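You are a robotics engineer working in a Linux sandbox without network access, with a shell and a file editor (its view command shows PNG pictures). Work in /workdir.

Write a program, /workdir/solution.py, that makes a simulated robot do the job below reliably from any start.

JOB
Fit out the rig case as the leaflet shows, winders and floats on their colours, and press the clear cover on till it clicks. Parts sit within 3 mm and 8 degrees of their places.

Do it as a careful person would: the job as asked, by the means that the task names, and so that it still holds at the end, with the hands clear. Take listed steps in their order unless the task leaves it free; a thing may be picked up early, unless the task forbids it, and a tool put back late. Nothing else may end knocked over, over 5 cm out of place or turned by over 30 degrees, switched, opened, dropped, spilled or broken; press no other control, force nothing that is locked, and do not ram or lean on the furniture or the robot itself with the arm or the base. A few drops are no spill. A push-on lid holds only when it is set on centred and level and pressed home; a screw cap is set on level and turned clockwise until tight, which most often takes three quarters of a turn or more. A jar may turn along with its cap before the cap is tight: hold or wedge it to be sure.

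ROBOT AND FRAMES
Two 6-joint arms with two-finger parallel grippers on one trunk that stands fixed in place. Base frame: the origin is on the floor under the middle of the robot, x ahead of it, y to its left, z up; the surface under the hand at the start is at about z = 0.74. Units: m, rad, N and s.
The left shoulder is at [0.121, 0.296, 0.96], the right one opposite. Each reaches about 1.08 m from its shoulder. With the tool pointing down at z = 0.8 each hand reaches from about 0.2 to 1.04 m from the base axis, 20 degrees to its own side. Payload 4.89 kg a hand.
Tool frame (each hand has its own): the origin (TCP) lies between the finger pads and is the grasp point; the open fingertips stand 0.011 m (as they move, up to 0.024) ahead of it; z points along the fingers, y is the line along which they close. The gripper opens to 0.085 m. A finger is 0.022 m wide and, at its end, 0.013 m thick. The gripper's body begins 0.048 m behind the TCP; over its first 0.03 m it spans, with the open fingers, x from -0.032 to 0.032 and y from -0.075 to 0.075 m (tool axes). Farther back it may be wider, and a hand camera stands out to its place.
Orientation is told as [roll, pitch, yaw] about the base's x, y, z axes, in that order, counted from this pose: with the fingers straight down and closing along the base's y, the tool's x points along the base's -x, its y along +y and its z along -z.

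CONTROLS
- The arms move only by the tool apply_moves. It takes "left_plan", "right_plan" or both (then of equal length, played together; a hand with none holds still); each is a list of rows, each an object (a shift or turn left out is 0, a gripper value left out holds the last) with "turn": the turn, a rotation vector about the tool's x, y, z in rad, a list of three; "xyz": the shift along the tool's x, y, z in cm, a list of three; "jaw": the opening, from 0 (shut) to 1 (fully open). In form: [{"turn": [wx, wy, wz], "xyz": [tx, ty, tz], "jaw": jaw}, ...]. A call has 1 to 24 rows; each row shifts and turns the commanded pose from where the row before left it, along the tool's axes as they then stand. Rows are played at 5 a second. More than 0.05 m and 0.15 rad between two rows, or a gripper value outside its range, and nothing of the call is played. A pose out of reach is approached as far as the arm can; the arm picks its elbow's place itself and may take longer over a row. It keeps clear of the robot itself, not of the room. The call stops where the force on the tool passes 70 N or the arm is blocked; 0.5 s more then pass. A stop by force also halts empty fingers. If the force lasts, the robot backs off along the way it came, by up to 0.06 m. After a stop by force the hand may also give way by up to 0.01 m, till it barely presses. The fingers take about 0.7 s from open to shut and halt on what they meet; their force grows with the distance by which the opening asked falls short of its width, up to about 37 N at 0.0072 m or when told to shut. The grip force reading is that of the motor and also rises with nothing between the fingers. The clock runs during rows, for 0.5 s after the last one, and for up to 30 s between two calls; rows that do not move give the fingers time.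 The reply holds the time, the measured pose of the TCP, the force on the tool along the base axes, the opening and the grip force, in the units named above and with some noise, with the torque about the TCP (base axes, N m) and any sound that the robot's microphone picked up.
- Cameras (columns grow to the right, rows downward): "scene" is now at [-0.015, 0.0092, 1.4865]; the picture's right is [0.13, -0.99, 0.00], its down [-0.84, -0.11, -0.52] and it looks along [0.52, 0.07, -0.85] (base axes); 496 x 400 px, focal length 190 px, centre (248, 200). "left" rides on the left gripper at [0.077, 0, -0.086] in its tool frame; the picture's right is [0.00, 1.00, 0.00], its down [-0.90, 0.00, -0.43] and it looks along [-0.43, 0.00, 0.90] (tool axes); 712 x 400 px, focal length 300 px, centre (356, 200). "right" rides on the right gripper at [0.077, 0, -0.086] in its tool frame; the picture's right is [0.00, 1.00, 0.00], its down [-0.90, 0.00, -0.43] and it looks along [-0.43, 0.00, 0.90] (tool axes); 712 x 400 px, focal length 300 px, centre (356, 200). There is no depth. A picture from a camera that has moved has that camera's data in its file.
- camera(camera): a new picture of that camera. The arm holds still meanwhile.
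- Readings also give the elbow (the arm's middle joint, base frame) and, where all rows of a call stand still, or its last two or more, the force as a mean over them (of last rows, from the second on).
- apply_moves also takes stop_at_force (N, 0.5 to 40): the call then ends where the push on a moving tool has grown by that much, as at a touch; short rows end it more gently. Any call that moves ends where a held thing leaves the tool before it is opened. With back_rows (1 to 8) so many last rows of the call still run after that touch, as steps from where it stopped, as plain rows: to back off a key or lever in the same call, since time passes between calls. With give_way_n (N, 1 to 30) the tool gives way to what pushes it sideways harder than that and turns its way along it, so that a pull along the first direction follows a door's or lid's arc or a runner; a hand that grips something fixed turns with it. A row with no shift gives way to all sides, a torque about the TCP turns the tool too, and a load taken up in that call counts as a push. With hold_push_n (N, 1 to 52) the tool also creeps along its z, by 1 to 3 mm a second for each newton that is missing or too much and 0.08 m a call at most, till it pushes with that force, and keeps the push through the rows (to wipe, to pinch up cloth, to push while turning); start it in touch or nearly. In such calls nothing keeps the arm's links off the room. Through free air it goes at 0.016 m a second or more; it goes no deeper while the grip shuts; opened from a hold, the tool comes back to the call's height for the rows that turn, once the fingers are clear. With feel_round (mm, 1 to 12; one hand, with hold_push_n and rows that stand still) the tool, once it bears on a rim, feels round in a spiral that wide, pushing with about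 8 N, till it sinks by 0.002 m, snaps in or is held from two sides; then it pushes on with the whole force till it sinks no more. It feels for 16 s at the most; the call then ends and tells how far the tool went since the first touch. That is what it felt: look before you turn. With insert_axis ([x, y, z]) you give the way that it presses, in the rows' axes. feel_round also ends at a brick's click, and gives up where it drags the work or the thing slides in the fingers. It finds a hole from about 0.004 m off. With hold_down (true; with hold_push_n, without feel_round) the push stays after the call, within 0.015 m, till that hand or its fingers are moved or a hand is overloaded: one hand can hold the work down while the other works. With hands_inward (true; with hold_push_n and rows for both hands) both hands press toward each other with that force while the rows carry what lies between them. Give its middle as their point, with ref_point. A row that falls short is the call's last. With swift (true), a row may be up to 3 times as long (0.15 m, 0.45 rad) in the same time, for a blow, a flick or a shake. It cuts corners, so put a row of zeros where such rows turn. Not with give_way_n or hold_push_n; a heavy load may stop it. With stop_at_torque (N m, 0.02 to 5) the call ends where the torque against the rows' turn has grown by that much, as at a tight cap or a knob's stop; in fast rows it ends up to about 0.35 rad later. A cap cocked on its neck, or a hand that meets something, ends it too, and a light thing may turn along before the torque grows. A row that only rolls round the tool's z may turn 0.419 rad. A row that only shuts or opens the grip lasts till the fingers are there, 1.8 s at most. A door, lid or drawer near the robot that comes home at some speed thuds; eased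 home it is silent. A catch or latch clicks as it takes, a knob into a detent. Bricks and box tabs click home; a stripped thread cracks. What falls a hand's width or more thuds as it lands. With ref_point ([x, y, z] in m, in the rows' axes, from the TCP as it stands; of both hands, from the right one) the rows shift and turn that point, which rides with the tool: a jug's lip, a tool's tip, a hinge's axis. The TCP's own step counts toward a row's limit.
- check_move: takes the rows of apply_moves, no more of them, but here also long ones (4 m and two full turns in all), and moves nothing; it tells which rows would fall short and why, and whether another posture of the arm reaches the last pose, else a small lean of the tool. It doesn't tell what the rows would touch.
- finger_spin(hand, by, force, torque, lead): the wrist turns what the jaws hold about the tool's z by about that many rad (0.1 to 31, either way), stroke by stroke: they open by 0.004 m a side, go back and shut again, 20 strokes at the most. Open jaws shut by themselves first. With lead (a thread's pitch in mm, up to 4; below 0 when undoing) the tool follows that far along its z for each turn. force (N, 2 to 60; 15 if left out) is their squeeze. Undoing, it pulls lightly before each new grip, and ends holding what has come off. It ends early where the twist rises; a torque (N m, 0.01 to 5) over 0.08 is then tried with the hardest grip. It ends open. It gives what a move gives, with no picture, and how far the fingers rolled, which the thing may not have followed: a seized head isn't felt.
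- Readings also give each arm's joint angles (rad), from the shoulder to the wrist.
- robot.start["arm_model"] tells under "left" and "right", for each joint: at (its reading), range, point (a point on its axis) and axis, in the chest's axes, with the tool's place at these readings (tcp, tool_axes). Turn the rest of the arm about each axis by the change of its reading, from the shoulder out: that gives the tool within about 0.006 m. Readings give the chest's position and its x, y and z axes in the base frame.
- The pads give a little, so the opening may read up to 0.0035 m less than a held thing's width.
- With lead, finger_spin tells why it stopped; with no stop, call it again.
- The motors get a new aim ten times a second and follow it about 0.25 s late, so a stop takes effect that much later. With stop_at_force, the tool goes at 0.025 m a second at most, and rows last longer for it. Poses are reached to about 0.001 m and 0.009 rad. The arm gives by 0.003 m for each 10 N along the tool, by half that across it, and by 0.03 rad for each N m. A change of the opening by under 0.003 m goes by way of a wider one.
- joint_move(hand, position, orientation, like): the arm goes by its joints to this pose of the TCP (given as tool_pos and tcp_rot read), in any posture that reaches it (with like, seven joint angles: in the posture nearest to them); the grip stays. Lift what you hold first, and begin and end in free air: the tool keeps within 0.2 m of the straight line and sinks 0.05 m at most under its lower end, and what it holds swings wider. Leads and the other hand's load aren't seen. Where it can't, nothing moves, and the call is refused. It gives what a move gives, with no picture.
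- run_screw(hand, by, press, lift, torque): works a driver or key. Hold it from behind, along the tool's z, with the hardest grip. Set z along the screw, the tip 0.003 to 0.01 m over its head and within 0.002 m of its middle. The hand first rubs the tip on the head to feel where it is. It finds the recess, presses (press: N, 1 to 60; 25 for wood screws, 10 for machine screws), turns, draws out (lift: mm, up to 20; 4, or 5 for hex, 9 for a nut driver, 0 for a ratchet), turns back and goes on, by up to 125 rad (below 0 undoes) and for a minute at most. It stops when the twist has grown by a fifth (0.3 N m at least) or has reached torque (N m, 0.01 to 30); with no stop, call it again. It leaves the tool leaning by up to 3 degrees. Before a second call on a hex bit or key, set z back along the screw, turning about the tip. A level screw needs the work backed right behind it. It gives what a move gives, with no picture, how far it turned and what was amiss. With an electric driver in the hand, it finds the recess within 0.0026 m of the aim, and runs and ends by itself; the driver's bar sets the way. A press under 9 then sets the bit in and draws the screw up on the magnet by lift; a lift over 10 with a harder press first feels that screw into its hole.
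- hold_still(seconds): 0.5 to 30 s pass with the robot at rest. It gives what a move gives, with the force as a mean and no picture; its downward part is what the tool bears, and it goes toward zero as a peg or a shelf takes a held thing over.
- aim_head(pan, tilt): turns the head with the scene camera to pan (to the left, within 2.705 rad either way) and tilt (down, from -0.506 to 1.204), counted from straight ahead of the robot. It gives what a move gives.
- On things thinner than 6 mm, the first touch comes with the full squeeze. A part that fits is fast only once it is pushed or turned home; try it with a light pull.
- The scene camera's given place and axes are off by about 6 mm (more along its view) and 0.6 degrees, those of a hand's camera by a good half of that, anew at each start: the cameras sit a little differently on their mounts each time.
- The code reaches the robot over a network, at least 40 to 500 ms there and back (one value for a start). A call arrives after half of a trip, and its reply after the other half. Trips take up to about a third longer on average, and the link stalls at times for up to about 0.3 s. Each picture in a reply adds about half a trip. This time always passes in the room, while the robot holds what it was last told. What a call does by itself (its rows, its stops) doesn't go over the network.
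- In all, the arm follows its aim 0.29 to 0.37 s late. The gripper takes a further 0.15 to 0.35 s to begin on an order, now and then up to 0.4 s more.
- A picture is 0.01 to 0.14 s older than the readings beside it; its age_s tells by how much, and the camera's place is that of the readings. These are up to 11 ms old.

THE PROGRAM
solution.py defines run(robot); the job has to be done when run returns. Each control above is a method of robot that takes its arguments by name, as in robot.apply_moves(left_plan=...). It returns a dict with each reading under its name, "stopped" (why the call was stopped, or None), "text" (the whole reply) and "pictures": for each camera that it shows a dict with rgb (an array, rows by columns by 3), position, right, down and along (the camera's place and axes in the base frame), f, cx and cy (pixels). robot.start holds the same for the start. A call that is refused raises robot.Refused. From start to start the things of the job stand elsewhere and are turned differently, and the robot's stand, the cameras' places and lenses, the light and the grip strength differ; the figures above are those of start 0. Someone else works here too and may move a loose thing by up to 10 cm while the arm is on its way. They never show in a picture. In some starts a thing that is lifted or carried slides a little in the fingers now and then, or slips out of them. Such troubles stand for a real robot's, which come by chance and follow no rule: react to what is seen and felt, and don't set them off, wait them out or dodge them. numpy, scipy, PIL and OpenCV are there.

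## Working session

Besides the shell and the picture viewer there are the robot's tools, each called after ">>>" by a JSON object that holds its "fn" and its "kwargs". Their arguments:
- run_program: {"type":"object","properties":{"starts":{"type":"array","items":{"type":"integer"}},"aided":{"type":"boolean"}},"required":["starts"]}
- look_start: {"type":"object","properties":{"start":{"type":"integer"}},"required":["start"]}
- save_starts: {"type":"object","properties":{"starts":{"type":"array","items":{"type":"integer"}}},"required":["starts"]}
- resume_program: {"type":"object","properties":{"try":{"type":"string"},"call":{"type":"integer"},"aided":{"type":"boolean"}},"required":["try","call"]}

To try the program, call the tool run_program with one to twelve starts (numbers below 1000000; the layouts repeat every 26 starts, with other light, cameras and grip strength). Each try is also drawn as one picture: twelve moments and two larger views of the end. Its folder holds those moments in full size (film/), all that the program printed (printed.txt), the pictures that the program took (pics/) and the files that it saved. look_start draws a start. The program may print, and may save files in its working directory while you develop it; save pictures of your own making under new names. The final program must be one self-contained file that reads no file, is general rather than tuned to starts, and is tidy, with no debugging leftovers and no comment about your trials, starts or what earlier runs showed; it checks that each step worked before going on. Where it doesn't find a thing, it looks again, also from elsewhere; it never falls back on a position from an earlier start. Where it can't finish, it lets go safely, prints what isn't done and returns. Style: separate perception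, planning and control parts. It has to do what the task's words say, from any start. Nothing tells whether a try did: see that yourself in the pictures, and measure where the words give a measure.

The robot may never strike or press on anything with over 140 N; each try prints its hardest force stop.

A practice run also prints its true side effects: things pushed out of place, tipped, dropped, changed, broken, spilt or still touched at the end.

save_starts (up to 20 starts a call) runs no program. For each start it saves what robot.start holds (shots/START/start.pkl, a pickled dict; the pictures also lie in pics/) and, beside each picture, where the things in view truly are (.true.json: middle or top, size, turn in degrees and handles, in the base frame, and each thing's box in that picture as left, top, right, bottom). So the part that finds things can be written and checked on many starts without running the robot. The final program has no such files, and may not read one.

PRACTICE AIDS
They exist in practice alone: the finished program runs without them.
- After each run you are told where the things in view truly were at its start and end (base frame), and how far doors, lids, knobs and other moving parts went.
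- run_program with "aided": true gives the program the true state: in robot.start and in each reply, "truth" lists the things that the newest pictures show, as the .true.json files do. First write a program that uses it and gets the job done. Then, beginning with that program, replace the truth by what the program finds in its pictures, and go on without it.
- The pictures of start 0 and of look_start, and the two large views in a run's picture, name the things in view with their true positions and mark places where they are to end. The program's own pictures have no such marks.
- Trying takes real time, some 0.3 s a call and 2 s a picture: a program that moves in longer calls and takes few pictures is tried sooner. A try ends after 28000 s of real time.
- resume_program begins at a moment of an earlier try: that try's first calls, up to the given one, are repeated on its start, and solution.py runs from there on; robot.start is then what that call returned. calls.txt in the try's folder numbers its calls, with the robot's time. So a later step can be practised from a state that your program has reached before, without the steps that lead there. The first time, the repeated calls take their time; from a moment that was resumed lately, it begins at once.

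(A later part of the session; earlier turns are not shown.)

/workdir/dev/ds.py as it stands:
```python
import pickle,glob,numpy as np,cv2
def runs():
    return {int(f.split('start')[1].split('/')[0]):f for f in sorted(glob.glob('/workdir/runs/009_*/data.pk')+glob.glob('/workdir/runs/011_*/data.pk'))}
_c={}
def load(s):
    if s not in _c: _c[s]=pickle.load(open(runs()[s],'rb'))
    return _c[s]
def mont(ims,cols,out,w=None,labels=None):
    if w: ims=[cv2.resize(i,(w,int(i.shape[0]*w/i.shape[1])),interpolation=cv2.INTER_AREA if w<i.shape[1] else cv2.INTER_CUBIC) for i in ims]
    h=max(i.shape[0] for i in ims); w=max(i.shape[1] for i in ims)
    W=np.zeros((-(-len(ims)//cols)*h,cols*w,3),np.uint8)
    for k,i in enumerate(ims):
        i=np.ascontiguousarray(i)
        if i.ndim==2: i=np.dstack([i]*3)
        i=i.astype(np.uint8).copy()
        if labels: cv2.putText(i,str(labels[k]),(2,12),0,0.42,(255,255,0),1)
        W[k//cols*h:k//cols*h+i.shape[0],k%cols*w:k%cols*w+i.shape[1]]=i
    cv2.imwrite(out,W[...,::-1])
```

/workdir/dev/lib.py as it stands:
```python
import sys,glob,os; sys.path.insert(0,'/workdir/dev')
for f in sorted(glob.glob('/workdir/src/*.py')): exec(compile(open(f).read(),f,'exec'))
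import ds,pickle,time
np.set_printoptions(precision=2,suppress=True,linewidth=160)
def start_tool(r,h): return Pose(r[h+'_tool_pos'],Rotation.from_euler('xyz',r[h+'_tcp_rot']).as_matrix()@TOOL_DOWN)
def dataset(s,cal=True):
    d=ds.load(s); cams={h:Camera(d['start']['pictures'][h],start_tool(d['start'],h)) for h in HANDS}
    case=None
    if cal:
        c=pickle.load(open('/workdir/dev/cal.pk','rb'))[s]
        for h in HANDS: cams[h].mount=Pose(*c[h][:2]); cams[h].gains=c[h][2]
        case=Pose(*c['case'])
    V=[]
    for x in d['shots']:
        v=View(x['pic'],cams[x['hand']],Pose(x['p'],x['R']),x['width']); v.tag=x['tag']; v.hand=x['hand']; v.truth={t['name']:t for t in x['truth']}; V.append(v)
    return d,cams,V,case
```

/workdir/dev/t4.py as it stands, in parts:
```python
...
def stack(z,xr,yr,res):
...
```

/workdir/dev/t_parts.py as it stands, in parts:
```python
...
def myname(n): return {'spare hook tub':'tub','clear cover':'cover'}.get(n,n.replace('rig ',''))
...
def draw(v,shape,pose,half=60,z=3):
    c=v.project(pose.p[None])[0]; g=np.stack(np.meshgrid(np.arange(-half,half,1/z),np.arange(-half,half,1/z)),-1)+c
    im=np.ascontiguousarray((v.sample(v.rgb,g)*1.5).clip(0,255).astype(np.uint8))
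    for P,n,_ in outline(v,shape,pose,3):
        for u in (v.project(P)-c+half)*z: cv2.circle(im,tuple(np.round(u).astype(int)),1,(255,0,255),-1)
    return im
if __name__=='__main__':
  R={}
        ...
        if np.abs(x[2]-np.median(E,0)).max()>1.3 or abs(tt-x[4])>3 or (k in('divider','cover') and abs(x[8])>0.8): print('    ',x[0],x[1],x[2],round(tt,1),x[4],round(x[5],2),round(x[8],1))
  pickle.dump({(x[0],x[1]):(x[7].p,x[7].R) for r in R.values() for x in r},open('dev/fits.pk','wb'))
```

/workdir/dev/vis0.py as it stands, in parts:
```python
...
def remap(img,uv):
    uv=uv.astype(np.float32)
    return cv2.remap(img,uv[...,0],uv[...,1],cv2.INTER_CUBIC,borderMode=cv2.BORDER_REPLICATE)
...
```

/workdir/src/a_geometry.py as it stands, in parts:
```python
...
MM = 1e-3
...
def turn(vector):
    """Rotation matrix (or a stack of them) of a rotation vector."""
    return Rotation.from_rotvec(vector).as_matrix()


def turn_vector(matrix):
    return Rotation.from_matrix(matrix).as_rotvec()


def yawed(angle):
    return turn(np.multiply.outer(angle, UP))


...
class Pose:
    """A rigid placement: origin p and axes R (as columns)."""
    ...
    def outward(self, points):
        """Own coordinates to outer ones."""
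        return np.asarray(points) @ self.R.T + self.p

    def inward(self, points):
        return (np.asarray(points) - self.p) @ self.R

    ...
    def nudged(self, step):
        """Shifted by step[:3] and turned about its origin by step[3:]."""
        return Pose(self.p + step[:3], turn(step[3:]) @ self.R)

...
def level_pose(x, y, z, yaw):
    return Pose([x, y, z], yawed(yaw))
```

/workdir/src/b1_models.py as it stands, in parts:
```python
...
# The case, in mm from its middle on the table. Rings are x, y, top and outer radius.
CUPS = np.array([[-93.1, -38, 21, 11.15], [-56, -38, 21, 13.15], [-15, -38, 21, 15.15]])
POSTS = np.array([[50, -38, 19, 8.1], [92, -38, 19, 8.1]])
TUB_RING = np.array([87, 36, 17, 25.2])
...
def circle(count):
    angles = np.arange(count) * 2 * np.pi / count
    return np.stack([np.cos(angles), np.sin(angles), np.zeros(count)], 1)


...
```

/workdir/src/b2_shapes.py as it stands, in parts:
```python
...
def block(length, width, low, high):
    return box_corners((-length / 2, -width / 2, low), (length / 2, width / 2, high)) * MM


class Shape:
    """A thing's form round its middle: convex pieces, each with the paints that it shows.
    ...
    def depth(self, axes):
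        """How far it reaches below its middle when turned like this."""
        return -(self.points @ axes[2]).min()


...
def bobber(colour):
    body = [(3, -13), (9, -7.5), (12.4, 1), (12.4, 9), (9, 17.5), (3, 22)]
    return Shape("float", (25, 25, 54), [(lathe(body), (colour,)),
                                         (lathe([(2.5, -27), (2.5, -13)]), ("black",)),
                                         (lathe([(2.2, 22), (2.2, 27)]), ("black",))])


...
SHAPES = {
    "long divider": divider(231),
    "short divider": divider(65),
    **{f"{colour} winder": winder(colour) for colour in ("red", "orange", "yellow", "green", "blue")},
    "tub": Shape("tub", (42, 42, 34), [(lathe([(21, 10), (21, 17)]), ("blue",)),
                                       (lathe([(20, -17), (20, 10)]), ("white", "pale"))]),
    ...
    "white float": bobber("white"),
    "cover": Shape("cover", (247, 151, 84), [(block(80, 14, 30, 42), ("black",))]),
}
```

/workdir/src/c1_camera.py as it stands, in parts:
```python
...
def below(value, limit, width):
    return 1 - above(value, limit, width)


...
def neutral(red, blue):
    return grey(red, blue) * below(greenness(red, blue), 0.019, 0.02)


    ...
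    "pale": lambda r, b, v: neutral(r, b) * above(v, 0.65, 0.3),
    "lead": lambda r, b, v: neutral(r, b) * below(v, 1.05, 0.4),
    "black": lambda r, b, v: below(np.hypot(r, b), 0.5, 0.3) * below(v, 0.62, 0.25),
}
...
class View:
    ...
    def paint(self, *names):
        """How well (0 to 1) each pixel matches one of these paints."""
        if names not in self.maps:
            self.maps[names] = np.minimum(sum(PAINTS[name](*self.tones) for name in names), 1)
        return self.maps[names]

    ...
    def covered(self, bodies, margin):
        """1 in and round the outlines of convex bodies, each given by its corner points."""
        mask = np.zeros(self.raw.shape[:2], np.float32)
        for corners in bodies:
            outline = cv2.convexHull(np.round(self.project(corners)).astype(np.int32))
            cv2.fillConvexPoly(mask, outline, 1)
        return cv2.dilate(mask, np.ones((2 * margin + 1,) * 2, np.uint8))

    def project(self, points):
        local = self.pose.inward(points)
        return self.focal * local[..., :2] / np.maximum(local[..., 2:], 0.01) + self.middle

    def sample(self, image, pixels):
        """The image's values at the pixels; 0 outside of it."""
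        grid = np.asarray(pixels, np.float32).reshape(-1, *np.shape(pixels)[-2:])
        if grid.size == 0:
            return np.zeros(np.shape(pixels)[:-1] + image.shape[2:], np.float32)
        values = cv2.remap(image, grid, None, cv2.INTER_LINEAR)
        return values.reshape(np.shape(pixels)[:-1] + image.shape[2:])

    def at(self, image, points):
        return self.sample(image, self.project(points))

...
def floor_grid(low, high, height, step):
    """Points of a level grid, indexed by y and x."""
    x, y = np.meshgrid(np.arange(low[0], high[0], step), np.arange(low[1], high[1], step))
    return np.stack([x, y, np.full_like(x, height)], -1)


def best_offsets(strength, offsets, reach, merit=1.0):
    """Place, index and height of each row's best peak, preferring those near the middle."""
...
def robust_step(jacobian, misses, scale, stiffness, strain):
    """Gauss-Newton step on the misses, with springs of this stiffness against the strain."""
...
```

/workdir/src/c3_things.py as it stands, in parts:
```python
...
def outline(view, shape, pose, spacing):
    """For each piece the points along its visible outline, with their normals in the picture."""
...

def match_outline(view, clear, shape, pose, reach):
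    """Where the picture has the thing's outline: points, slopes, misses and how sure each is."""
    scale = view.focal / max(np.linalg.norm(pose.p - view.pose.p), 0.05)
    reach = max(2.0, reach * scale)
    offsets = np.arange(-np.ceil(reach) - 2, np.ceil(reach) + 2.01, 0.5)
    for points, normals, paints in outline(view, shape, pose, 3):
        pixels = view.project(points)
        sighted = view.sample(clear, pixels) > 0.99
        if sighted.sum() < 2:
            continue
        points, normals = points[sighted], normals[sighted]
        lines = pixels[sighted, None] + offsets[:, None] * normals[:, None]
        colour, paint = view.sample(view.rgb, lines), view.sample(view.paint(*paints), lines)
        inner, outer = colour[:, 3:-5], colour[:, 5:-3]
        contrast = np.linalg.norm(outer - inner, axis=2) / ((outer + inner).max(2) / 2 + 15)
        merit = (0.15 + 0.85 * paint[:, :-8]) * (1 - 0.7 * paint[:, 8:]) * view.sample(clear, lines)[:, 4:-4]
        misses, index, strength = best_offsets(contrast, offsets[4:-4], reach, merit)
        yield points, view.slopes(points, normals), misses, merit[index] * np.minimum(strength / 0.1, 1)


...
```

```bash
cd /workdir && python - <<'EOF'
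s=open('src/c1_camera.py').read()
s=s.replace('''        grid = np.asarray(pixels, np.float32).reshape(-1, *np.shape(pixels)[-2:])
        if grid.size == 0:
            return np.zeros(np.shape(pixels)[:-1] + image.shape[2:], np.float32)
        values = cv2.remap(image, grid, None, cv2.INTER_LINEAR)
        return values.reshape(np.shape(pixels)[:-1] + image.shape[2:])
''','''        form = pixels.shape[:-1] + image.shape[2:]
        if pixels.size == 0:
            return np.zeros(form, np.float32)
        grid = pixels.astype(np.float32).reshape(-1, *pixels.shape[-2:])
        return cv2.remap(image, grid, None, cv2.INTER_LINEAR).reshape(form)
''')
open('src/c1_camera.py','w').write(s)
EOF
python dev/t_parts.py
```

```text
divider 24 median [-0.02  0.03 -0.52] mad [0.24 0.19 0.31] q [0.63 0.7  0.82 0.9 ] t 0.07
     26 short divider [ 0.46 -0.19 -2.2 ] 0.0 0 0.74 0.1
     40 short divider [ 0.43 -0.12 -2.04] 0.0 0 0.75 0.3
winder 57 median [-0.06  0.05 -0.49] mad [0.21 0.19 0.33] q [0.33 0.9  0.94 0.97] t 0.1
     27 green winder [ 0.11  0.09 -1.74] 8.0 47 0.33 12.5
     30 green winder [-0.49  0.35 -0.8 ] 86.1 90 0.9 -77.0
     34 red winder [ 0.84  0.1  -1.88] 0.0 0 0.94 -178.7
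     39 orange winder [-0.11 -0.2  -0.25] 75.7 90 0.93 -50.9
     40 green winder [-0.31  0.47 -0.14] 0.0 9 0.93 -4.9
     48 orange winder [-1.39  0.25 -2.45] 0.8 0 0.94 1.7
     48 blue winder [-0.01 -0.65  0.59] 85.4 90 0.93 156.9
tub 11 median [ 0.03 -0.02 -0.64] mad [0.25 0.19 0.22] q [0.68 0.79 0.81 0.85] t 0.21
     28 tub [-0.52 -0.21  1.22] 17.7 15 0.68 175.8
sinker 35 median [ 0.12  0.13 -1.7 ] mad [0.31 0.25 0.63] q [0.29 0.38 0.53 0.66] t 0.14
     27 medium sinker [ -0.2    0.45 -11.29] 3.4 0 0.39 -131.0
     27 small sinker [-0.21  0.39 -1.22] 3.2 0 0.56 121.0
     26 small sinker [-0.36  0.22 -3.28] 5.7 0 0.33 155.9
     28 medium sinker [-0.15  0.5  -3.17] 6.8 0 0.29 29.9
     30 small sinker [-0.25  0.42 -0.78] 93.6 90 0.67 106.0
     30 medium sinker [-0.19 -0.39 -3.36] 4.2 0 0.64 -38.0
     31 small sinker [ 0.28 -0.23 -2.31] 10.4 0 0.48 -174.9
     34 small sinker [ 0.35  0.33 -1.37] 4.5 0 0.46 124.0
     34 large sinker [ 0.65  0.39 -1.7 ] 84.0 90 0.45 -82.2
     38 small sinker [ 0.55  0.25 -2.97] 7.7 0 0.53 171.1
     38 medium sinker [ 0.29  0.43 -4.83] 4.9 0 0.5 147.9
     39 small sinker [-0.41 -0.08 -1.13] 4.0 0 0.53 55.0
     40 small sinker [-0.04 -0.32 -2.08] 3.3 0 0.51 -112.0
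     40 medium sinker [ 0.37  0.23 -0.36] 82.5 84 0.79 68.5
     41 medium sinker [2.65 0.13 0.12] 59.6 90 0.4 68.2
     41 large sinker [  2.16   0.71 -11.44] 88.4 90 0.61 -47.9
     48 medium sinker [ 1.15  0.83 -3.05] 7.0 0 0.39 30.8
     50 medium sinker [-0.27  0.07 -1.68] 6.7 0 0.56 -102.1
float 23 median [0.16 0.05 1.27] mad [0.29 0.13 0.35] q [0.37 0.6  0.75 0.81] t 0.25
     27 orange float [-0.01  0.06  1.35] 3.7 0 0.71 -7.1
     27 white float [ 0.28 -0.73  1.7 ] 4.6 0 0.78 -122.0
     26 white float [0.03 0.18 1.47] 4.1 0 0.37 -144.0
     28 white float [0.71 0.14 2.12] 5.2 0 0.66 47.9
     30 white float [0.45 0.05 0.92] 3.2 0 0.85 -30.0
     31 white float [0.5  0.02 1.29] 4.1 0 0.71 109.0
     34 white float [-0.7   0.49  0.61] 4.7 0 0.77 177.1
     38 orange float [0.18 0.08 0.18] 3.1 0 0.79 -104.0
     38 white float [ 0.52 -0.04  1.79] 4.9 0 0.63 -143.1
     39 white float [0.75 0.65 0.63] 4.6 0 0.59 -142.1
     41 orange float [ 0.16 -0.29  0.95] 3.1 0 0.7 76.0
     41 white float [ 0.22 -0.35  1.43] 4.8 0 0.75 43.1
     48 white float [0.61 0.23 2.56] 6.2 0 0.59 44.8
     50 orange float [-0.22 -0.44  1.07] 3.3 0 0.78 -144.0
     50 white float [ 0.24 -0.71  1.76] 4.1 0 0.71 150.9
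cover 12 median [-0.37 -3.37 -0.25] mad [0.24 0.38 0.96] q [0.62 0.63 0.66 0.71] t 0.12
     27 cover [-0.39  2.63  0.01] 0.0 0 0.71 0.0
     28 cover [ 0.58  3.77 -1.31] 0.0 0 0.71 0.3
     34 cover [ 0.79 -2.44 -2.58] 0.0 0 0.71 -0.3
     39 cover [-0.05 -0.16 -1.3 ] 0.0 0 0.62 0.0/workdir/dev/t_parts.py:26: RuntimeWarning: invalid value encountered in arccos
  tilt=np.degrees(np.arccos(p.axis[2]))
```

```bash
cd /workdir && cat > dev/t_draw.py <<'EOF'
src=open('/workdir/dev/t_parts.py').read(); exec(src[:src.index("if __name__")])
F=pickle.load(open('dev/fits.pk','rb')); ims=[];L=[]
for a in sys.argv[1:]:
    s,m=a.split(':'); s=int(s); m=m.replace('_',' '); d,cams,V,c=dataset(s)
    n=[n for n in d['truth'] if myname(n)==m][0]; t=d['truth'][n]; p=Pose(*F[s,m])
    if t['tilt']==0 and SHAPES[m].kind in('sinker','float','tub'): p=Pose([*p.p[:2],t['centre'][2]])
    for v in [v for v in V if v.tag=='near '+n]:
        ims.append(draw(v,SHAPES[m],p,*((90,1.6) if m=='cover' else (48,3) if SHAPES[m].kind in('winder','tub') else (36,4)))); L.append(a)
        if SHAPES[m].kind=='sinker':
            c0=v.project(p.p[None])[0]; g=np.stack(np.meshgrid(np.arange(-36,36,1/4),np.arange(-36,36,1/4)),-1)+c0
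            ims.append(v.sample(v.paint('lead'),g)*255); L.append('')
            break
ds.mont(ims,6,'v/a.png',labels=L)
EOF
python dev/t_draw.py 27:medium_sinker 26:small_sinker 28:medium_sinker 38:medium_sinker 41:medium_sinker 41:large_sinker 26:white_float 38:orange_float 28:cover 27:green_winder 40:green_winder 28:tub
```

```text
(no output)
```

View /workdir/v/a.png

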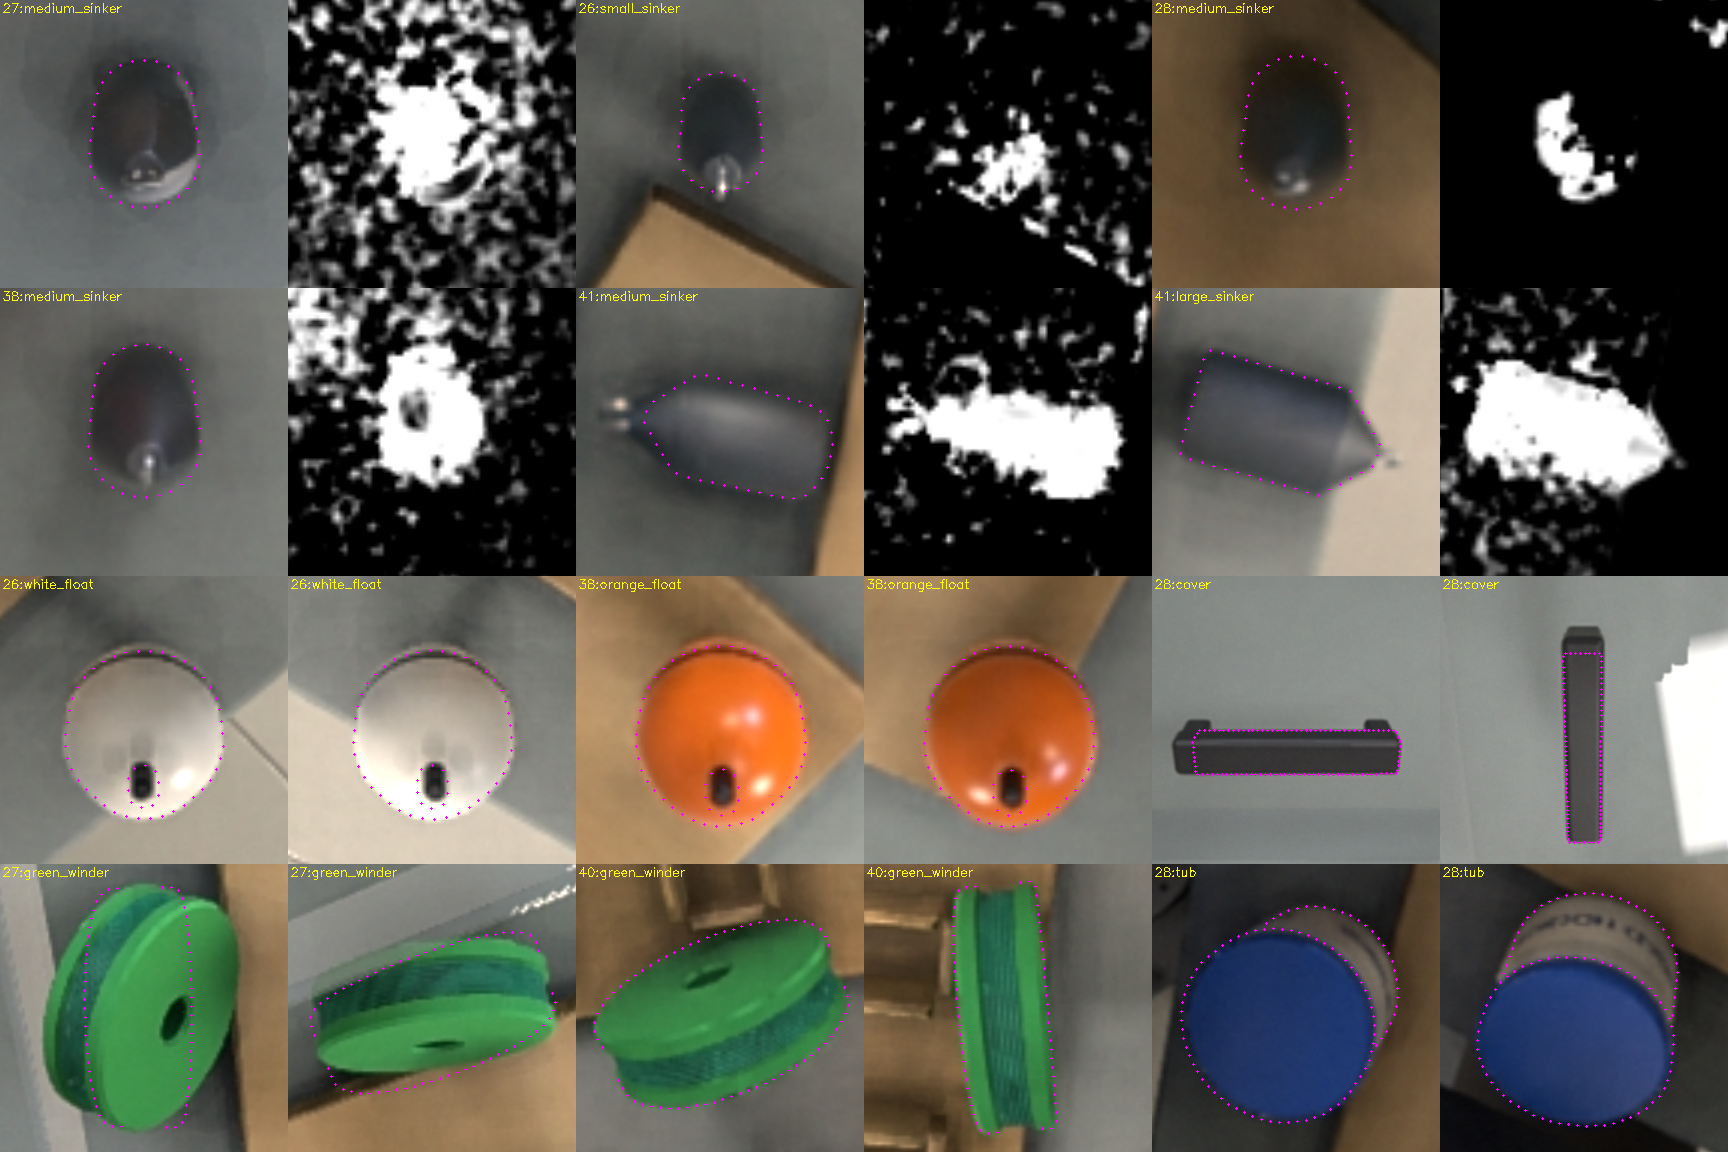

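```bash
cd /workdir && python - <<'EOF'
s=open('src/b1_models.py').read()
s=s.replace("-38, 21,","-38, 21.5,").replace("-38, 19,","-38, 19.5,").replace("36, 17,","36, 17.5,").replace("21.9)","22.4)").replace("22.2)","22.7)")
open('src/b1_models.py','w').write(s)
s=open('src/b2_shapes.py').read()
s=s.replace("[(2.2, 22), (2.2, 27)]","[(1.5, 22), (1.5, 27)]").replace("block(80, 14, 30, 42)","block(88, 14, 30, 42)")
open('src/b2_shapes.py','w').write(s)
EOF
python dev/t_case.py > /dev/null; cat > dev/t_board.py <<'EOF'
exec(open('/workdir/dev/lib.py').read())
from vis0 import grid
ims=[]
for s in (26,28,34,39):
    d,cams,V,c=dataset(s); t=d['truth']['case parts board']; B=level_pose(*t['centre'][:2],0,np.radians(t['yaw']))
    g=B.outward(floor_grid((-0.18,-0.15),(0.18,0.15),0.767,0.0005))[::-1]
    vs=[v for v in V if v.tag=='survey']
    st=np.array([np.where(v.at(v.clear,g)[...,None]>0.9,v.at(v.rgb,g),np.nan) for v in vs])
    ims.append(grid((np.nan_to_num(np.nanmean(st,0))*1.7).clip(0,255).astype(np.uint8),(-0.18,0.18),(-0.15,0.15),0.0005,0.02))
ds.mont(ims,2,'v/a.png')
EOF
python dev/t_board.py 2>&1 | tail -1
```

```text
(no output)
```

View /workdir/v/a.png

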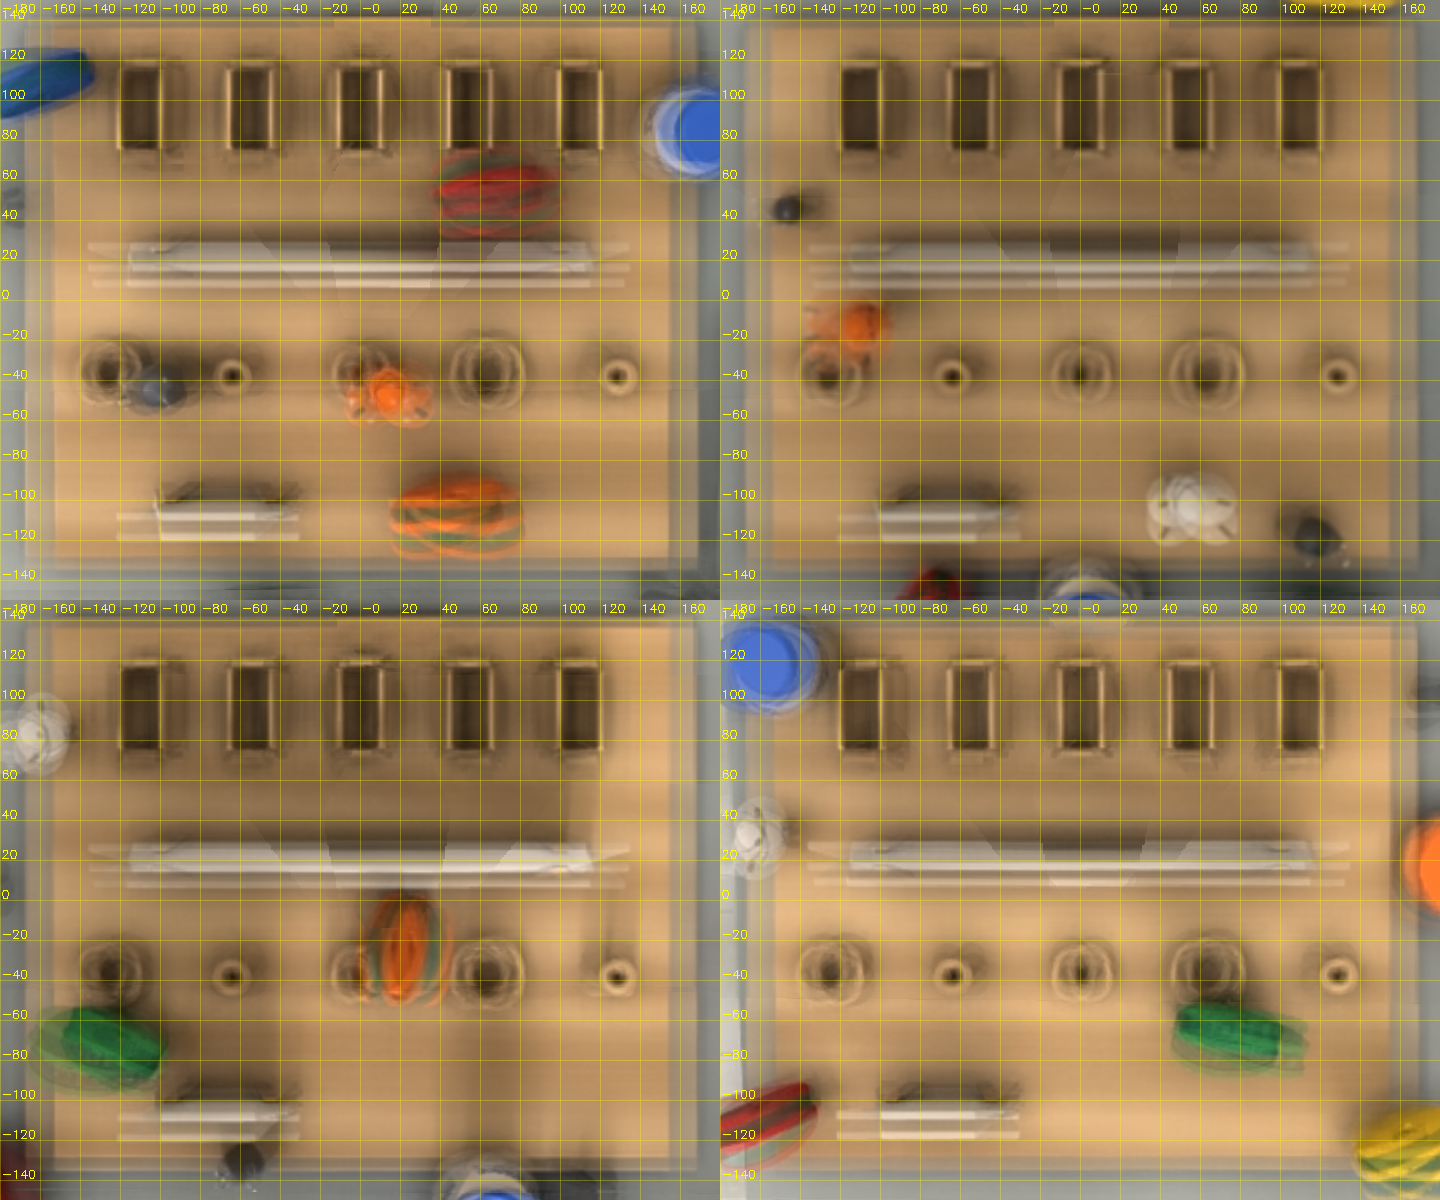

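```bash
cd /workdir && python - <<'EOF'
s=open('src/c3_things.py').read()
i=s.index('def match_outline')
s=s[:i]+'''def match_outline(view, clear, shape, pose, reach, floor):
    """Where the picture has the thing's outline: points, slopes, misses and how sure each is."""
    scale = view.focal / max(np.linalg.norm(pose.p - view.pose.p), 0.05)
    reach = max(2.0, reach * scale)
    offsets = np.arange(-np.ceil(reach) - 2, np.ceil(reach) + 2.01, 0.5)
    for points, normals, paints in outline(view, shape, pose, 3):
        pixels = view.project(points)
        sighted = (view.sample(clear, pixels) > 0.99) & (points[:, 2] > floor)
        if sighted.sum() < 2:
            continue
        points, normals = points[sighted], normals[sighted]
        lines = pixels[sighted, None] + offsets[:, None] * normals[:, None]
        colour, paint = view.sample(view.rgb, lines), view.sample(view.paint(*paints), lines)
        inner, outer = colour[:, 3:-5], colour[:, 5:-3]
        contrast = np.linalg.norm(outer - inner, axis=2) / ((outer + inner).max(2) / 2 + 15)
        merit = (0.1 + 0.9 * paint[:, :-8]) * (1 - 0.7 * paint[:, 8:]) * view.sample(clear, lines)[:, 4:-4]
        misses, index, strength = best_offsets(contrast, offsets[4:-4], reach, merit)
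        yield points, view.slopes(points, normals), misses, merit[index] * np.minimum(strength / 0.1, 1)


# How firmly a fit is tied to its guess: along, then about, the three axes.
LOOSE = np.array([1e3, 1e3, 1e3, 3.0, 3.0, 3.0])
RESTING = np.array([1e3, 1e3, 1e12, 1e9, 1e9, 3.0])
LEVEL = np.array([1e3, 1e3, 1e3, 1e9, 1e9, 3.0])
FAR, NEAR = (7, 5, 3, 2, 1.2), (2.5, 1.5, 1.2, 1.2)


def fit_shape(sights, shape, guess, stiffness, reaches, axes=np.eye(3), floor=0.0):
    """How well (0 to 1) the thing's outline meets the views near the guess, and at which pose.

    Sights are views with their masks. Reaches (mm) tell how far edges are sought in each round."""
    pose, score = guess, 0.0
    for reach in reaches:
        matches = [match for view, clear in sights
                   for match in match_outline(view, clear, shape, pose, reach * MM, floor)]
        if not matches:
            return 0.0, guess
        points, slopes, misses, sure = (np.concatenate(column) for column in zip(*matches))
        rows = np.hstack([slopes @ axes, np.cross(points - pose.p, slopes) @ axes])
        strain = np.r_[(pose.p - guess.p) @ axes, turn_vector(pose.R @ guess.R.T) @ axes]
        weight = np.sqrt(sure)
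        step = robust_step(rows * weight[:, None], misses * weight, 0.4 * reach, stiffness, strain)
        pose = pose.nudged(np.r_[axes @ step[:3], axes @ step[3:]])
        score = np.sum(sure / (1 + (misses - rows @ step) ** 4)) / max(len(sure), 30)
    return score, pose


def best_of(fits):
    return max(fits, key=lambda fit: fit[0], default=(0.0, None))


def presence(views, paints, grid):
    """Share of the views in which each point of the grid shows these paints."""
    seen = sum(view.at(view.clear, grid) for view in views)
    painted = sum(view.at(view.paint(*paints) * view.clear, grid) for view in views)
    return painted / np.maximum(seen, min(len(views), 1.5))


def patches(views, paints, low, high, height, radius, count):
    """Middles of the likeliest patches of these paints and of about this radius."""
    step = 2 * MM
    grid = floor_grid(np.subtract(low, 0.04), np.add(high, 0.04), height, step)
    share = presence(views, paints, grid) ** 2
    size = radius / step
    stand_out = cv2.GaussianBlur(share, (0, 0), 0.6 * size) - cv2.GaussianBlur(share, (0, 0), 2 * size)
    peaks = stand_out == cv2.dilate(stand_out, np.ones((2 * int(size) + 3,) * 2, np.uint8))
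    peaks &= (stand_out > 0.06) & (grid[..., :2] > low).all(2) & (grid[..., :2] < high).all(2)
    return grid[peaks][np.argsort(-stand_out[peaks])[:count]]


def spot_oblong(views, paints, low, high, height, size, border, step):
    """The level pose at which an oblong of these paints best stands out from a border round it."""
    half = int(np.hypot(*size) / 2 / step + border / step) + 1
    grid = floor_grid(np.subtract(low, half * step), np.add(high, half * step), height, step)
    share = presence(views, paints, grid)
    cells = floor_grid([-half] * 2, [half + 1] * 2, 0, 1) * step
    best = (-np.inf, None)
    for yaw in np.radians(np.arange(-90, 90, 2)):
        beyond = (np.abs(cells @ yawed(yaw))[..., :2] - np.divide(size, 2)).max(2)
        inside, round_it = beyond < step / 2, (beyond > step) & (beyond < step + border)
        template = (inside / inside.sum() - round_it / round_it.sum()).astype(np.float32)
        _, score, _, (column, row) = cv2.minMaxLoc(cv2.matchTemplate(share, template, cv2.TM_CCORR))
        if score > best[0]:
            best = score, level_pose(*grid[row + half, column + half], yaw)
    return best
'''
open('src/c3_things.py','w').write(s)
s=open('src/c1_camera.py').read()
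s=s.replace('''    "lead": lambda r, b, v: neutral(r, b) * below(v, 1.05, 0.4),
''','''    "lead": lambda r, b, v: np.maximum(neutral(r, b) * below(v, 1.0, 0.4),
                                       below(np.hypot(r, b), 0.38, 0.2) * below(v, 0.6, 0.3)),
''')
open('src/c1_camera.py','w').write(s)
s=open('src/b2_shapes.py').read()
s+='''BOARD = Shape("board", (340, 280, 9), [(block(340, 280, 0, 9), ("wood",))])
BOARD_TOP = TABLE + 9 * MM
'''
open('src/b2_shapes.py','w').write(s)
EOF
cat > src/c4_scene.py <<'EOF'


# ---------------------------------------------------------------- perception: the scene

WORK_AREA = np.array([[0.14, -0.6], [0.95, 0.6]])
FOUND = {"winder": 0.5, "tub": 0.45, "float": 0.33, "sinker": 0.25, "divider": 0.4, "cover": 0.35}


def around(point, radius):
    return np.subtract(point[:2], radius), np.add(point[:2], radius)


def lying(count, span, tilt=np.pi / 2):
    return [yawed(yaw) @ turn([0, tilt, 0]) for yaw in np.arange(count) * span / count]


class Scene:
    """What is known of the table: the case, the board, the leaflet and the loose things."""

    def __init__(self):
        self.case = self.board = self.leaflet = None
        self.poses = {}

    def bodies(self, without=()):
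        """The convex pieces of the known things."""
        return [pose.outward(points) for name, pose in self.poses.items() if name not in without
                for points, _ in SHAPES[name].pieces]

    def sights(self, views, point, without=()):
        """The views that show this point, each with a mask of what doesn't hide it."""
        bodies = self.bodies(without)
        sights = []
        for view in views:
            eye = view.pose.p
            if view.at(view.clear, point + 0.015 * circle(8)).mean() > 0.3:
                nearer = [body for body in bodies
                          if np.linalg.norm(body.mean(0) - eye) < np.linalg.norm(point - eye) + 0.01
                          and np.linalg.norm(body.mean(0) - point) < 0.15]
                sights.append((view, view.clear * (1 - view.covered(nearer, 1))))
        return sorted(sights, key=lambda sight: np.linalg.norm(sight[0].pose.p - point))[:4]

    def supports(self, point):
        """Heights of the surfaces that a thing at this point may rest on."""
        if self.board is None:
            return [TABLE, BOARD_TOP]
        beyond = (np.abs(self.board.inward(point))[:2] - BOARD.size[:2] / 2).max()
        return [TABLE] * bool(beyond > -0.012) + [BOARD_TOP] * bool(beyond < 0.012)

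    def pose_round(self, name, sights, point):
        """The best fit of a round part near this point: standing, lying or leaning."""
        shape = SHAPES[name]
        attitudes = [np.eye(3)] + (lying(6, np.pi) if shape.kind == "winder" else lying(12, 2 * np.pi))
        guesses = [Pose([*point[:2], height + shape.depth(axes)], axes)
                   for axes in attitudes for height in self.supports(point)]
        rough = sorted((fit_shape(sights, shape, guess, RESTING, FAR[:3]) for guess in guesses),
                       key=lambda fit: -fit[0])[:4]
        resting = best_of(fit_shape(sights, shape, pose, RESTING, FAR[2:]) for _, pose in rough)
        starts = [pose for _, pose in rough]
        if shape.kind == "winder" and resting[0] < 0.7:
            starts += [Pose(point, axes) for axes in lying(8, 2 * np.pi, np.pi / 4)]
        free = best_of(fit_shape(sights, shape, pose, LOOSE, FAR) for pose in starts)
        doubt = {"winder": 0.0, "tub": 0.03}.get(shape.kind, 0.1)
        return free if free[0] > resting[0] + doubt else resting

    def search_round(self, views, names, low, high):
        """Find these round parts within the bounds; those that aren't found stay unknown."""
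        fits = []
        for name in names:
            shape = SHAPES[name]
            radius = {"winder": 0.016, "tub": 0.018, "float": 0.011, "sinker": 0.008}[shape.kind]
            height = TABLE + {"tub": 0.038, "float": 0.034}.get(shape.kind, 0.022)
            points = patches(views, shape.pieces[0][1][:1], low, high, height, radius, 30)
            points = [point for point in points if not self.taken(point, names)]
            for point in points[:7 if shape.kind == "sinker" else 3]:
                sights = self.sights(views, point, names)
                score, pose = self.pose_round(name, sights, point) if sights else (0, None)
                fits.append((score * (1 if len(sights) > 1 else 0.7), name, pose))
        for name in names:
            self.poses.pop(name, None)
        for score, name, pose in sorted(fits, key=lambda fit: -fit[0]):
            if name not in self.poses and score > FOUND[SHAPES[name].kind] and not self.taken(pose.p):
                self.poses[name] = pose
        return fits

    def taken(self, point, without=()):
        """Whether this point lies within a known thing."""
        for name, pose in self.poses.items():
            if name not in without:
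                inside = np.abs(pose.inward(point)) < SHAPES[name].size / 2 + 2 * MM
                if inside.all():
                    return True
        return False
EOF
cat > dev/t_search.py <<'EOF'
src=open('/workdir/dev/t_parts.py').read(); exec(src[:src.index("if __name__")])
for s in [int(a) for a in sys.argv[1:]] or [s for s in ds.runs() if s!=43]:
    d,cams,V,c=dataset(s); T={myname(n):t for n,t in d['truth'].items()}
    sc=Scene(); sc.case=c; t0=time.process_time()
    over=[v for v in V if v.tag=='over']; sv=[v for v in V if v.tag=='survey']
    q,B=spot_oblong(over,('wood',),*WORK_AREA,BOARD_TOP,BOARD.size[:2],0.03,0.005)
    q2,B=fit_shape([(v,v.clear) for v in sv],BOARD,Pose([*B.p[:2],TABLE],B.R),RESTING,FAR); sc.board=B
    t=T['case parts board']; print(s,'board',round(q,2),round(q2,2),(B.p-t['centre'])[:2]*1000,round(np.degrees(B.yaw)-t['yaw'],1),end=' ')
    q,C=spot_oblong(over,('black',),*WORK_AREA+[[0.1,0],[0,0]],TABLE+0.08,(0.088,0.014),0.015,0.002)
    print('cover',round(q,2),(C.p-T['cover']['centre'])[:2]*1000,round(time.process_time()-t0,1))
    for n in ('long divider','short divider','cover'): sc.poses[n]=level_pose(*T[n]['centre'],np.radians(T[n]['yaw']))
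    for names in ([n for n in SHAPES if SHAPES[n].kind in('winder','tub')],[n for n in SHAPES if 'float' in n],[n for n in SHAPES if 'sinker' in n]):
        t0=time.process_time(); fits=sc.search_round(sv,names,*around(B.p,0.32)); o=''
        for n in names:
            true=[f[0] for f in fits if f[1]==n and f[2] is not None and np.linalg.norm((f[2].p-T[n]['centre'])[:2])<0.008]
            false=[f[0] for f in fits if f[1]==n and f[2] is not None and np.linalg.norm((f[2].p-T[n]['centre'])[:2])>0.03]
            e=np.linalg.norm(sc.poses[n].p-T[n]['centre'])*1000 if n in sc.poses else -1
            o+=f" | {n[:3]} {max(true+[0]):.2f}/{max(false+[0]):.2f} "+(f"e={e:.0f}!!" if not 0<=e<3 else '')
        print('   ',round(time.process_time()-t0,1),o)
EOF
(python dev/t_search.py 26 27 28 30 31 34 > v/o1.txt 2>&1 &  python dev/t_search.py 38 39 40 41 48 50 > v/o2.txt 2>&1; wait); cat v/o1.txt v/o2.txt
```

```text
26 board 0.85 0.0 [   0. -765.] 0.0 cover 0.85 [ 0. -2.] 1.0
    1.1  | red 0.00/0.00 e=-1!! | ora 0.00/0.00 e=-1!! | yel 0.00/0.00 e=-1!! | gre 0.00/0.00 e=-1!! | blu 0.00/0.00 e=-1!! | tub 0.00/0.00 e=-1!!
    0.4  | ora 0.00/0.00 e=-1!! | whi 0.00/0.12 e=-1!!
    0.8  | sma 0.00/0.24 e=-1!! | med 0.00/0.27 e=458!! | lar 0.00/0.27 e=592!!
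27 board 0.86 0.0 [   0. -770.] 0.0 cover 0.73 [-1. -4.] 0.5
    0.5  | red 0.00/0.00 e=-1!! | ora 0.00/0.00 e=-1!! | yel 0.00/0.00 e=-1!! | gre 0.00/0.00 e=-1!! | blu 0.00/0.00 e=-1!! | tub 0.00/0.00 e=-1!!
    0.6  | ora 0.00/0.00 e=-1!! | whi 0.00/0.20 e=-1!!
    2.0  | sma 0.00/0.30 e=310!! | med 0.00/0.30 e=690!! | lar 0.00/0.33 e=342!!
28 board 0.88 0.85 [-0.5   0.04] 0.1 cover 0.87 [-1. -1.] 0.6
    2.0  | red 0.86/0.18  | ora 0.93/0.27  | yel 0.79/0.09  | gre 0.76/0.00  | blu 0.96/0.47  | tub 0.71/0.35 
    1.6  | ora 0.63/0.24  | whi 0.51/0.22 
    3.3  | sma 0.58/0.46  | med 0.52/0.39  | lar 0.65/0.49 
30 board 0.86 0.77 [-0.07  0.16] 0.0 cover 0.92 [-1.  0.] 0.7
    3.1  | red 0.96/0.17  | ora 0.94/0.35  | yel 0.89/0.00  | gre 0.95/0.00  | blu 0.98/0.36  | tub 0.81/0.20 
    1.6  | ora 0.65/0.28  | whi 0.83/0.26 
    3.2  | sma 0.00/0.66 e=320!! | med 0.74/0.53  | lar 0.64/0.33 
31 board 0.82 0.81 [0.01 0.01] -0.1 cover 0.84 [-1.  0.] 0.7
    2.2  | red 0.88/0.00  | ora 0.86/0.25  | yel 0.85/0.00  | gre 0.94/0.00  | blu 0.95/0.42  | tub 0.80/0.35 
    1.5  | ora 0.70/0.24  | whi 0.67/0.23 
    3.7  | sma 0.70/0.50  | med 0.70/0.36  | lar 0.61/0.33 
34 board 0.86 0.82 [-0.26  0.17] 0.0 cover 0.73 [-1. -1.] 0.7
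    1.7  | red 0.85/0.00  | ora 0.88/0.28  | yel 0.90/0.00  | gre 0.92/0.00  | blu 0.97/0.47  | tub 0.75/0.19 
    1.4  | ora 0.74/0.00  | whi 0.65/0.24 
    3.8  | sma 0.66/0.39  | med 0.44/0.48  | lar 0.00/0.48 e=17!!
38 board 0.84 0.73 [0.59 0.44] 0.2 cover 0.87 [ 0. -1.] 1.5
    2.3  | red 0.93/0.00  | ora 0.93/0.32  | yel 0.87/0.00  | gre 0.90/0.00  | blu 0.91/0.32  | tub 0.74/0.31 
    1.5  | ora 0.64/0.27  | whi 0.51/0.29 
    2.6  | sma 0.62/0.46  | med 0.58/0.50  | lar 0.59/0.47 
39 board 0.87 0.76 [ 0.44 -0.2 ] 180.1 cover 0.89 [-2.  2.] 0.6
    2.4  | red 0.92/0.00  | ora 0.89/0.36  | yel 0.85/0.10  | gre 0.88/0.00  | blu 0.97/0.35  | tub 0.76/0.27 
    1.8  | ora 0.70/0.23  | whi 0.00/0.27 e=-1!!
    2.4  | sma 0.71/0.47  | med 0.75/0.55  | lar 0.74/0.66 
40 board 0.87 0.81 [-0.6   0.19] 0.1 cover 0.86 [0. 0.] 0.7
    2.6  | red 0.85/0.12  | ora 0.90/0.25  | yel 0.86/0.09  | gre 0.88/0.00  | blu 0.95/0.33  | tub 0.77/0.24 
    1.4  | ora 0.69/0.24  | whi 0.00/0.22 e=-1!!
    2.9  | sma 0.73/0.44  | med 0.00/0.40 e=10!! | lar 0.60/0.38 
41 board 0.81 0.0 [   0. -765.] 0.0 cover 0.82 [1. 0.] 0.5
    0.5  | red 0.00/0.00 e=-1!! | ora 0.00/0.00 e=-1!! | yel 0.00/0.00 e=-1!! | gre 0.00/0.00 e=-1!! | blu 0.00/0.00 e=-1!! | tub 0.00/0.00 e=-1!!
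    0.2  | ora 0.00/0.00 e=-1!! | whi 0.00/0.15 e=-1!!
    2.0  | sma 0.00/0.26 e=519!! | med 0.00/0.28 e=416!! | lar 0.00/0.27 e=681!!
48 board 0.88 0.85 [ 0.17 -0.54] 0.1 cover 0.87 [1. 0.] 0.7
    2.5  | red 0.91/0.00  | ora 0.88/0.25  | yel 0.83/0.09  | gre 0.92/0.00  | blu 0.87/0.44  | tub 0.58/0.28 
    2.0  | ora 0.66/0.23  | whi 0.46/0.22 
    2.7  | sma 0.52/0.49  | med 0.55/0.52  | lar 0.57/0.60 e=232!!
50 board 0.85 0.79 [-0.11  0.33] -0.0 cover 0.9 [-1. -1.] 0.7
    2.3  | red 0.89/0.00  | ora 0.92/0.28  | yel 0.86/0.00  | gre 0.88/0.00  | blu 0.93/0.38  | tub 0.77/0.27 
    1.5  | ora 0.70/0.23  | whi 0.43/0.26 
    2.2  | sma 0.73/0.48  | med 0.69/0.39  | lar 0.00/0.38 e=473!!
```

```bash
cd /workdir && cat > dev/t_pres.py <<'EOF'
src=open('/workdir/dev/t_parts.py').read(); exec(src[:src.index("if __name__")])
ims=[]
for a in sys.argv[1:]:
    s,paint=a.split(':'); s=int(s)
    d,cams,V,c=dataset(s); T={myname(n):t for n,t in d['truth'].items()}
    sv=[v for v in V if v.tag=='survey']; lo,hi=around(T['case parts board']['centre'],0.29)
    h,r=(TABLE+0.022,0.008) if paint=='lead' else (TABLE+0.034,0.011)
    g=floor_grid(lo,hi,h,0.001)
    im=np.dstack([presence(sv,(paint,),g)*255]*3).astype(np.uint8)
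    for k,p in enumerate(patches(sv,(paint,),lo,hi,h,r,20)): cv2.putText(im,str(k),tuple(((p[:2]-lo)*1000+[8,0]).astype(int)),0,0.45,(255,60,60),1)
    for n,t in T.items():
        if ('sinker' if paint=='lead' else 'white') in n: cv2.circle(im,tuple(((t['centre'][:2]-lo)*1000).astype(int)),24,(0,255,0),1)
    ims.append(im)
ds.mont(ims,3,'v/a.png',labels=sys.argv[1:])
EOF
python dev/t_pres.py 30:lead 34:lead 48:lead 50:lead 39:white 40:white
```

```text
(no output)
```

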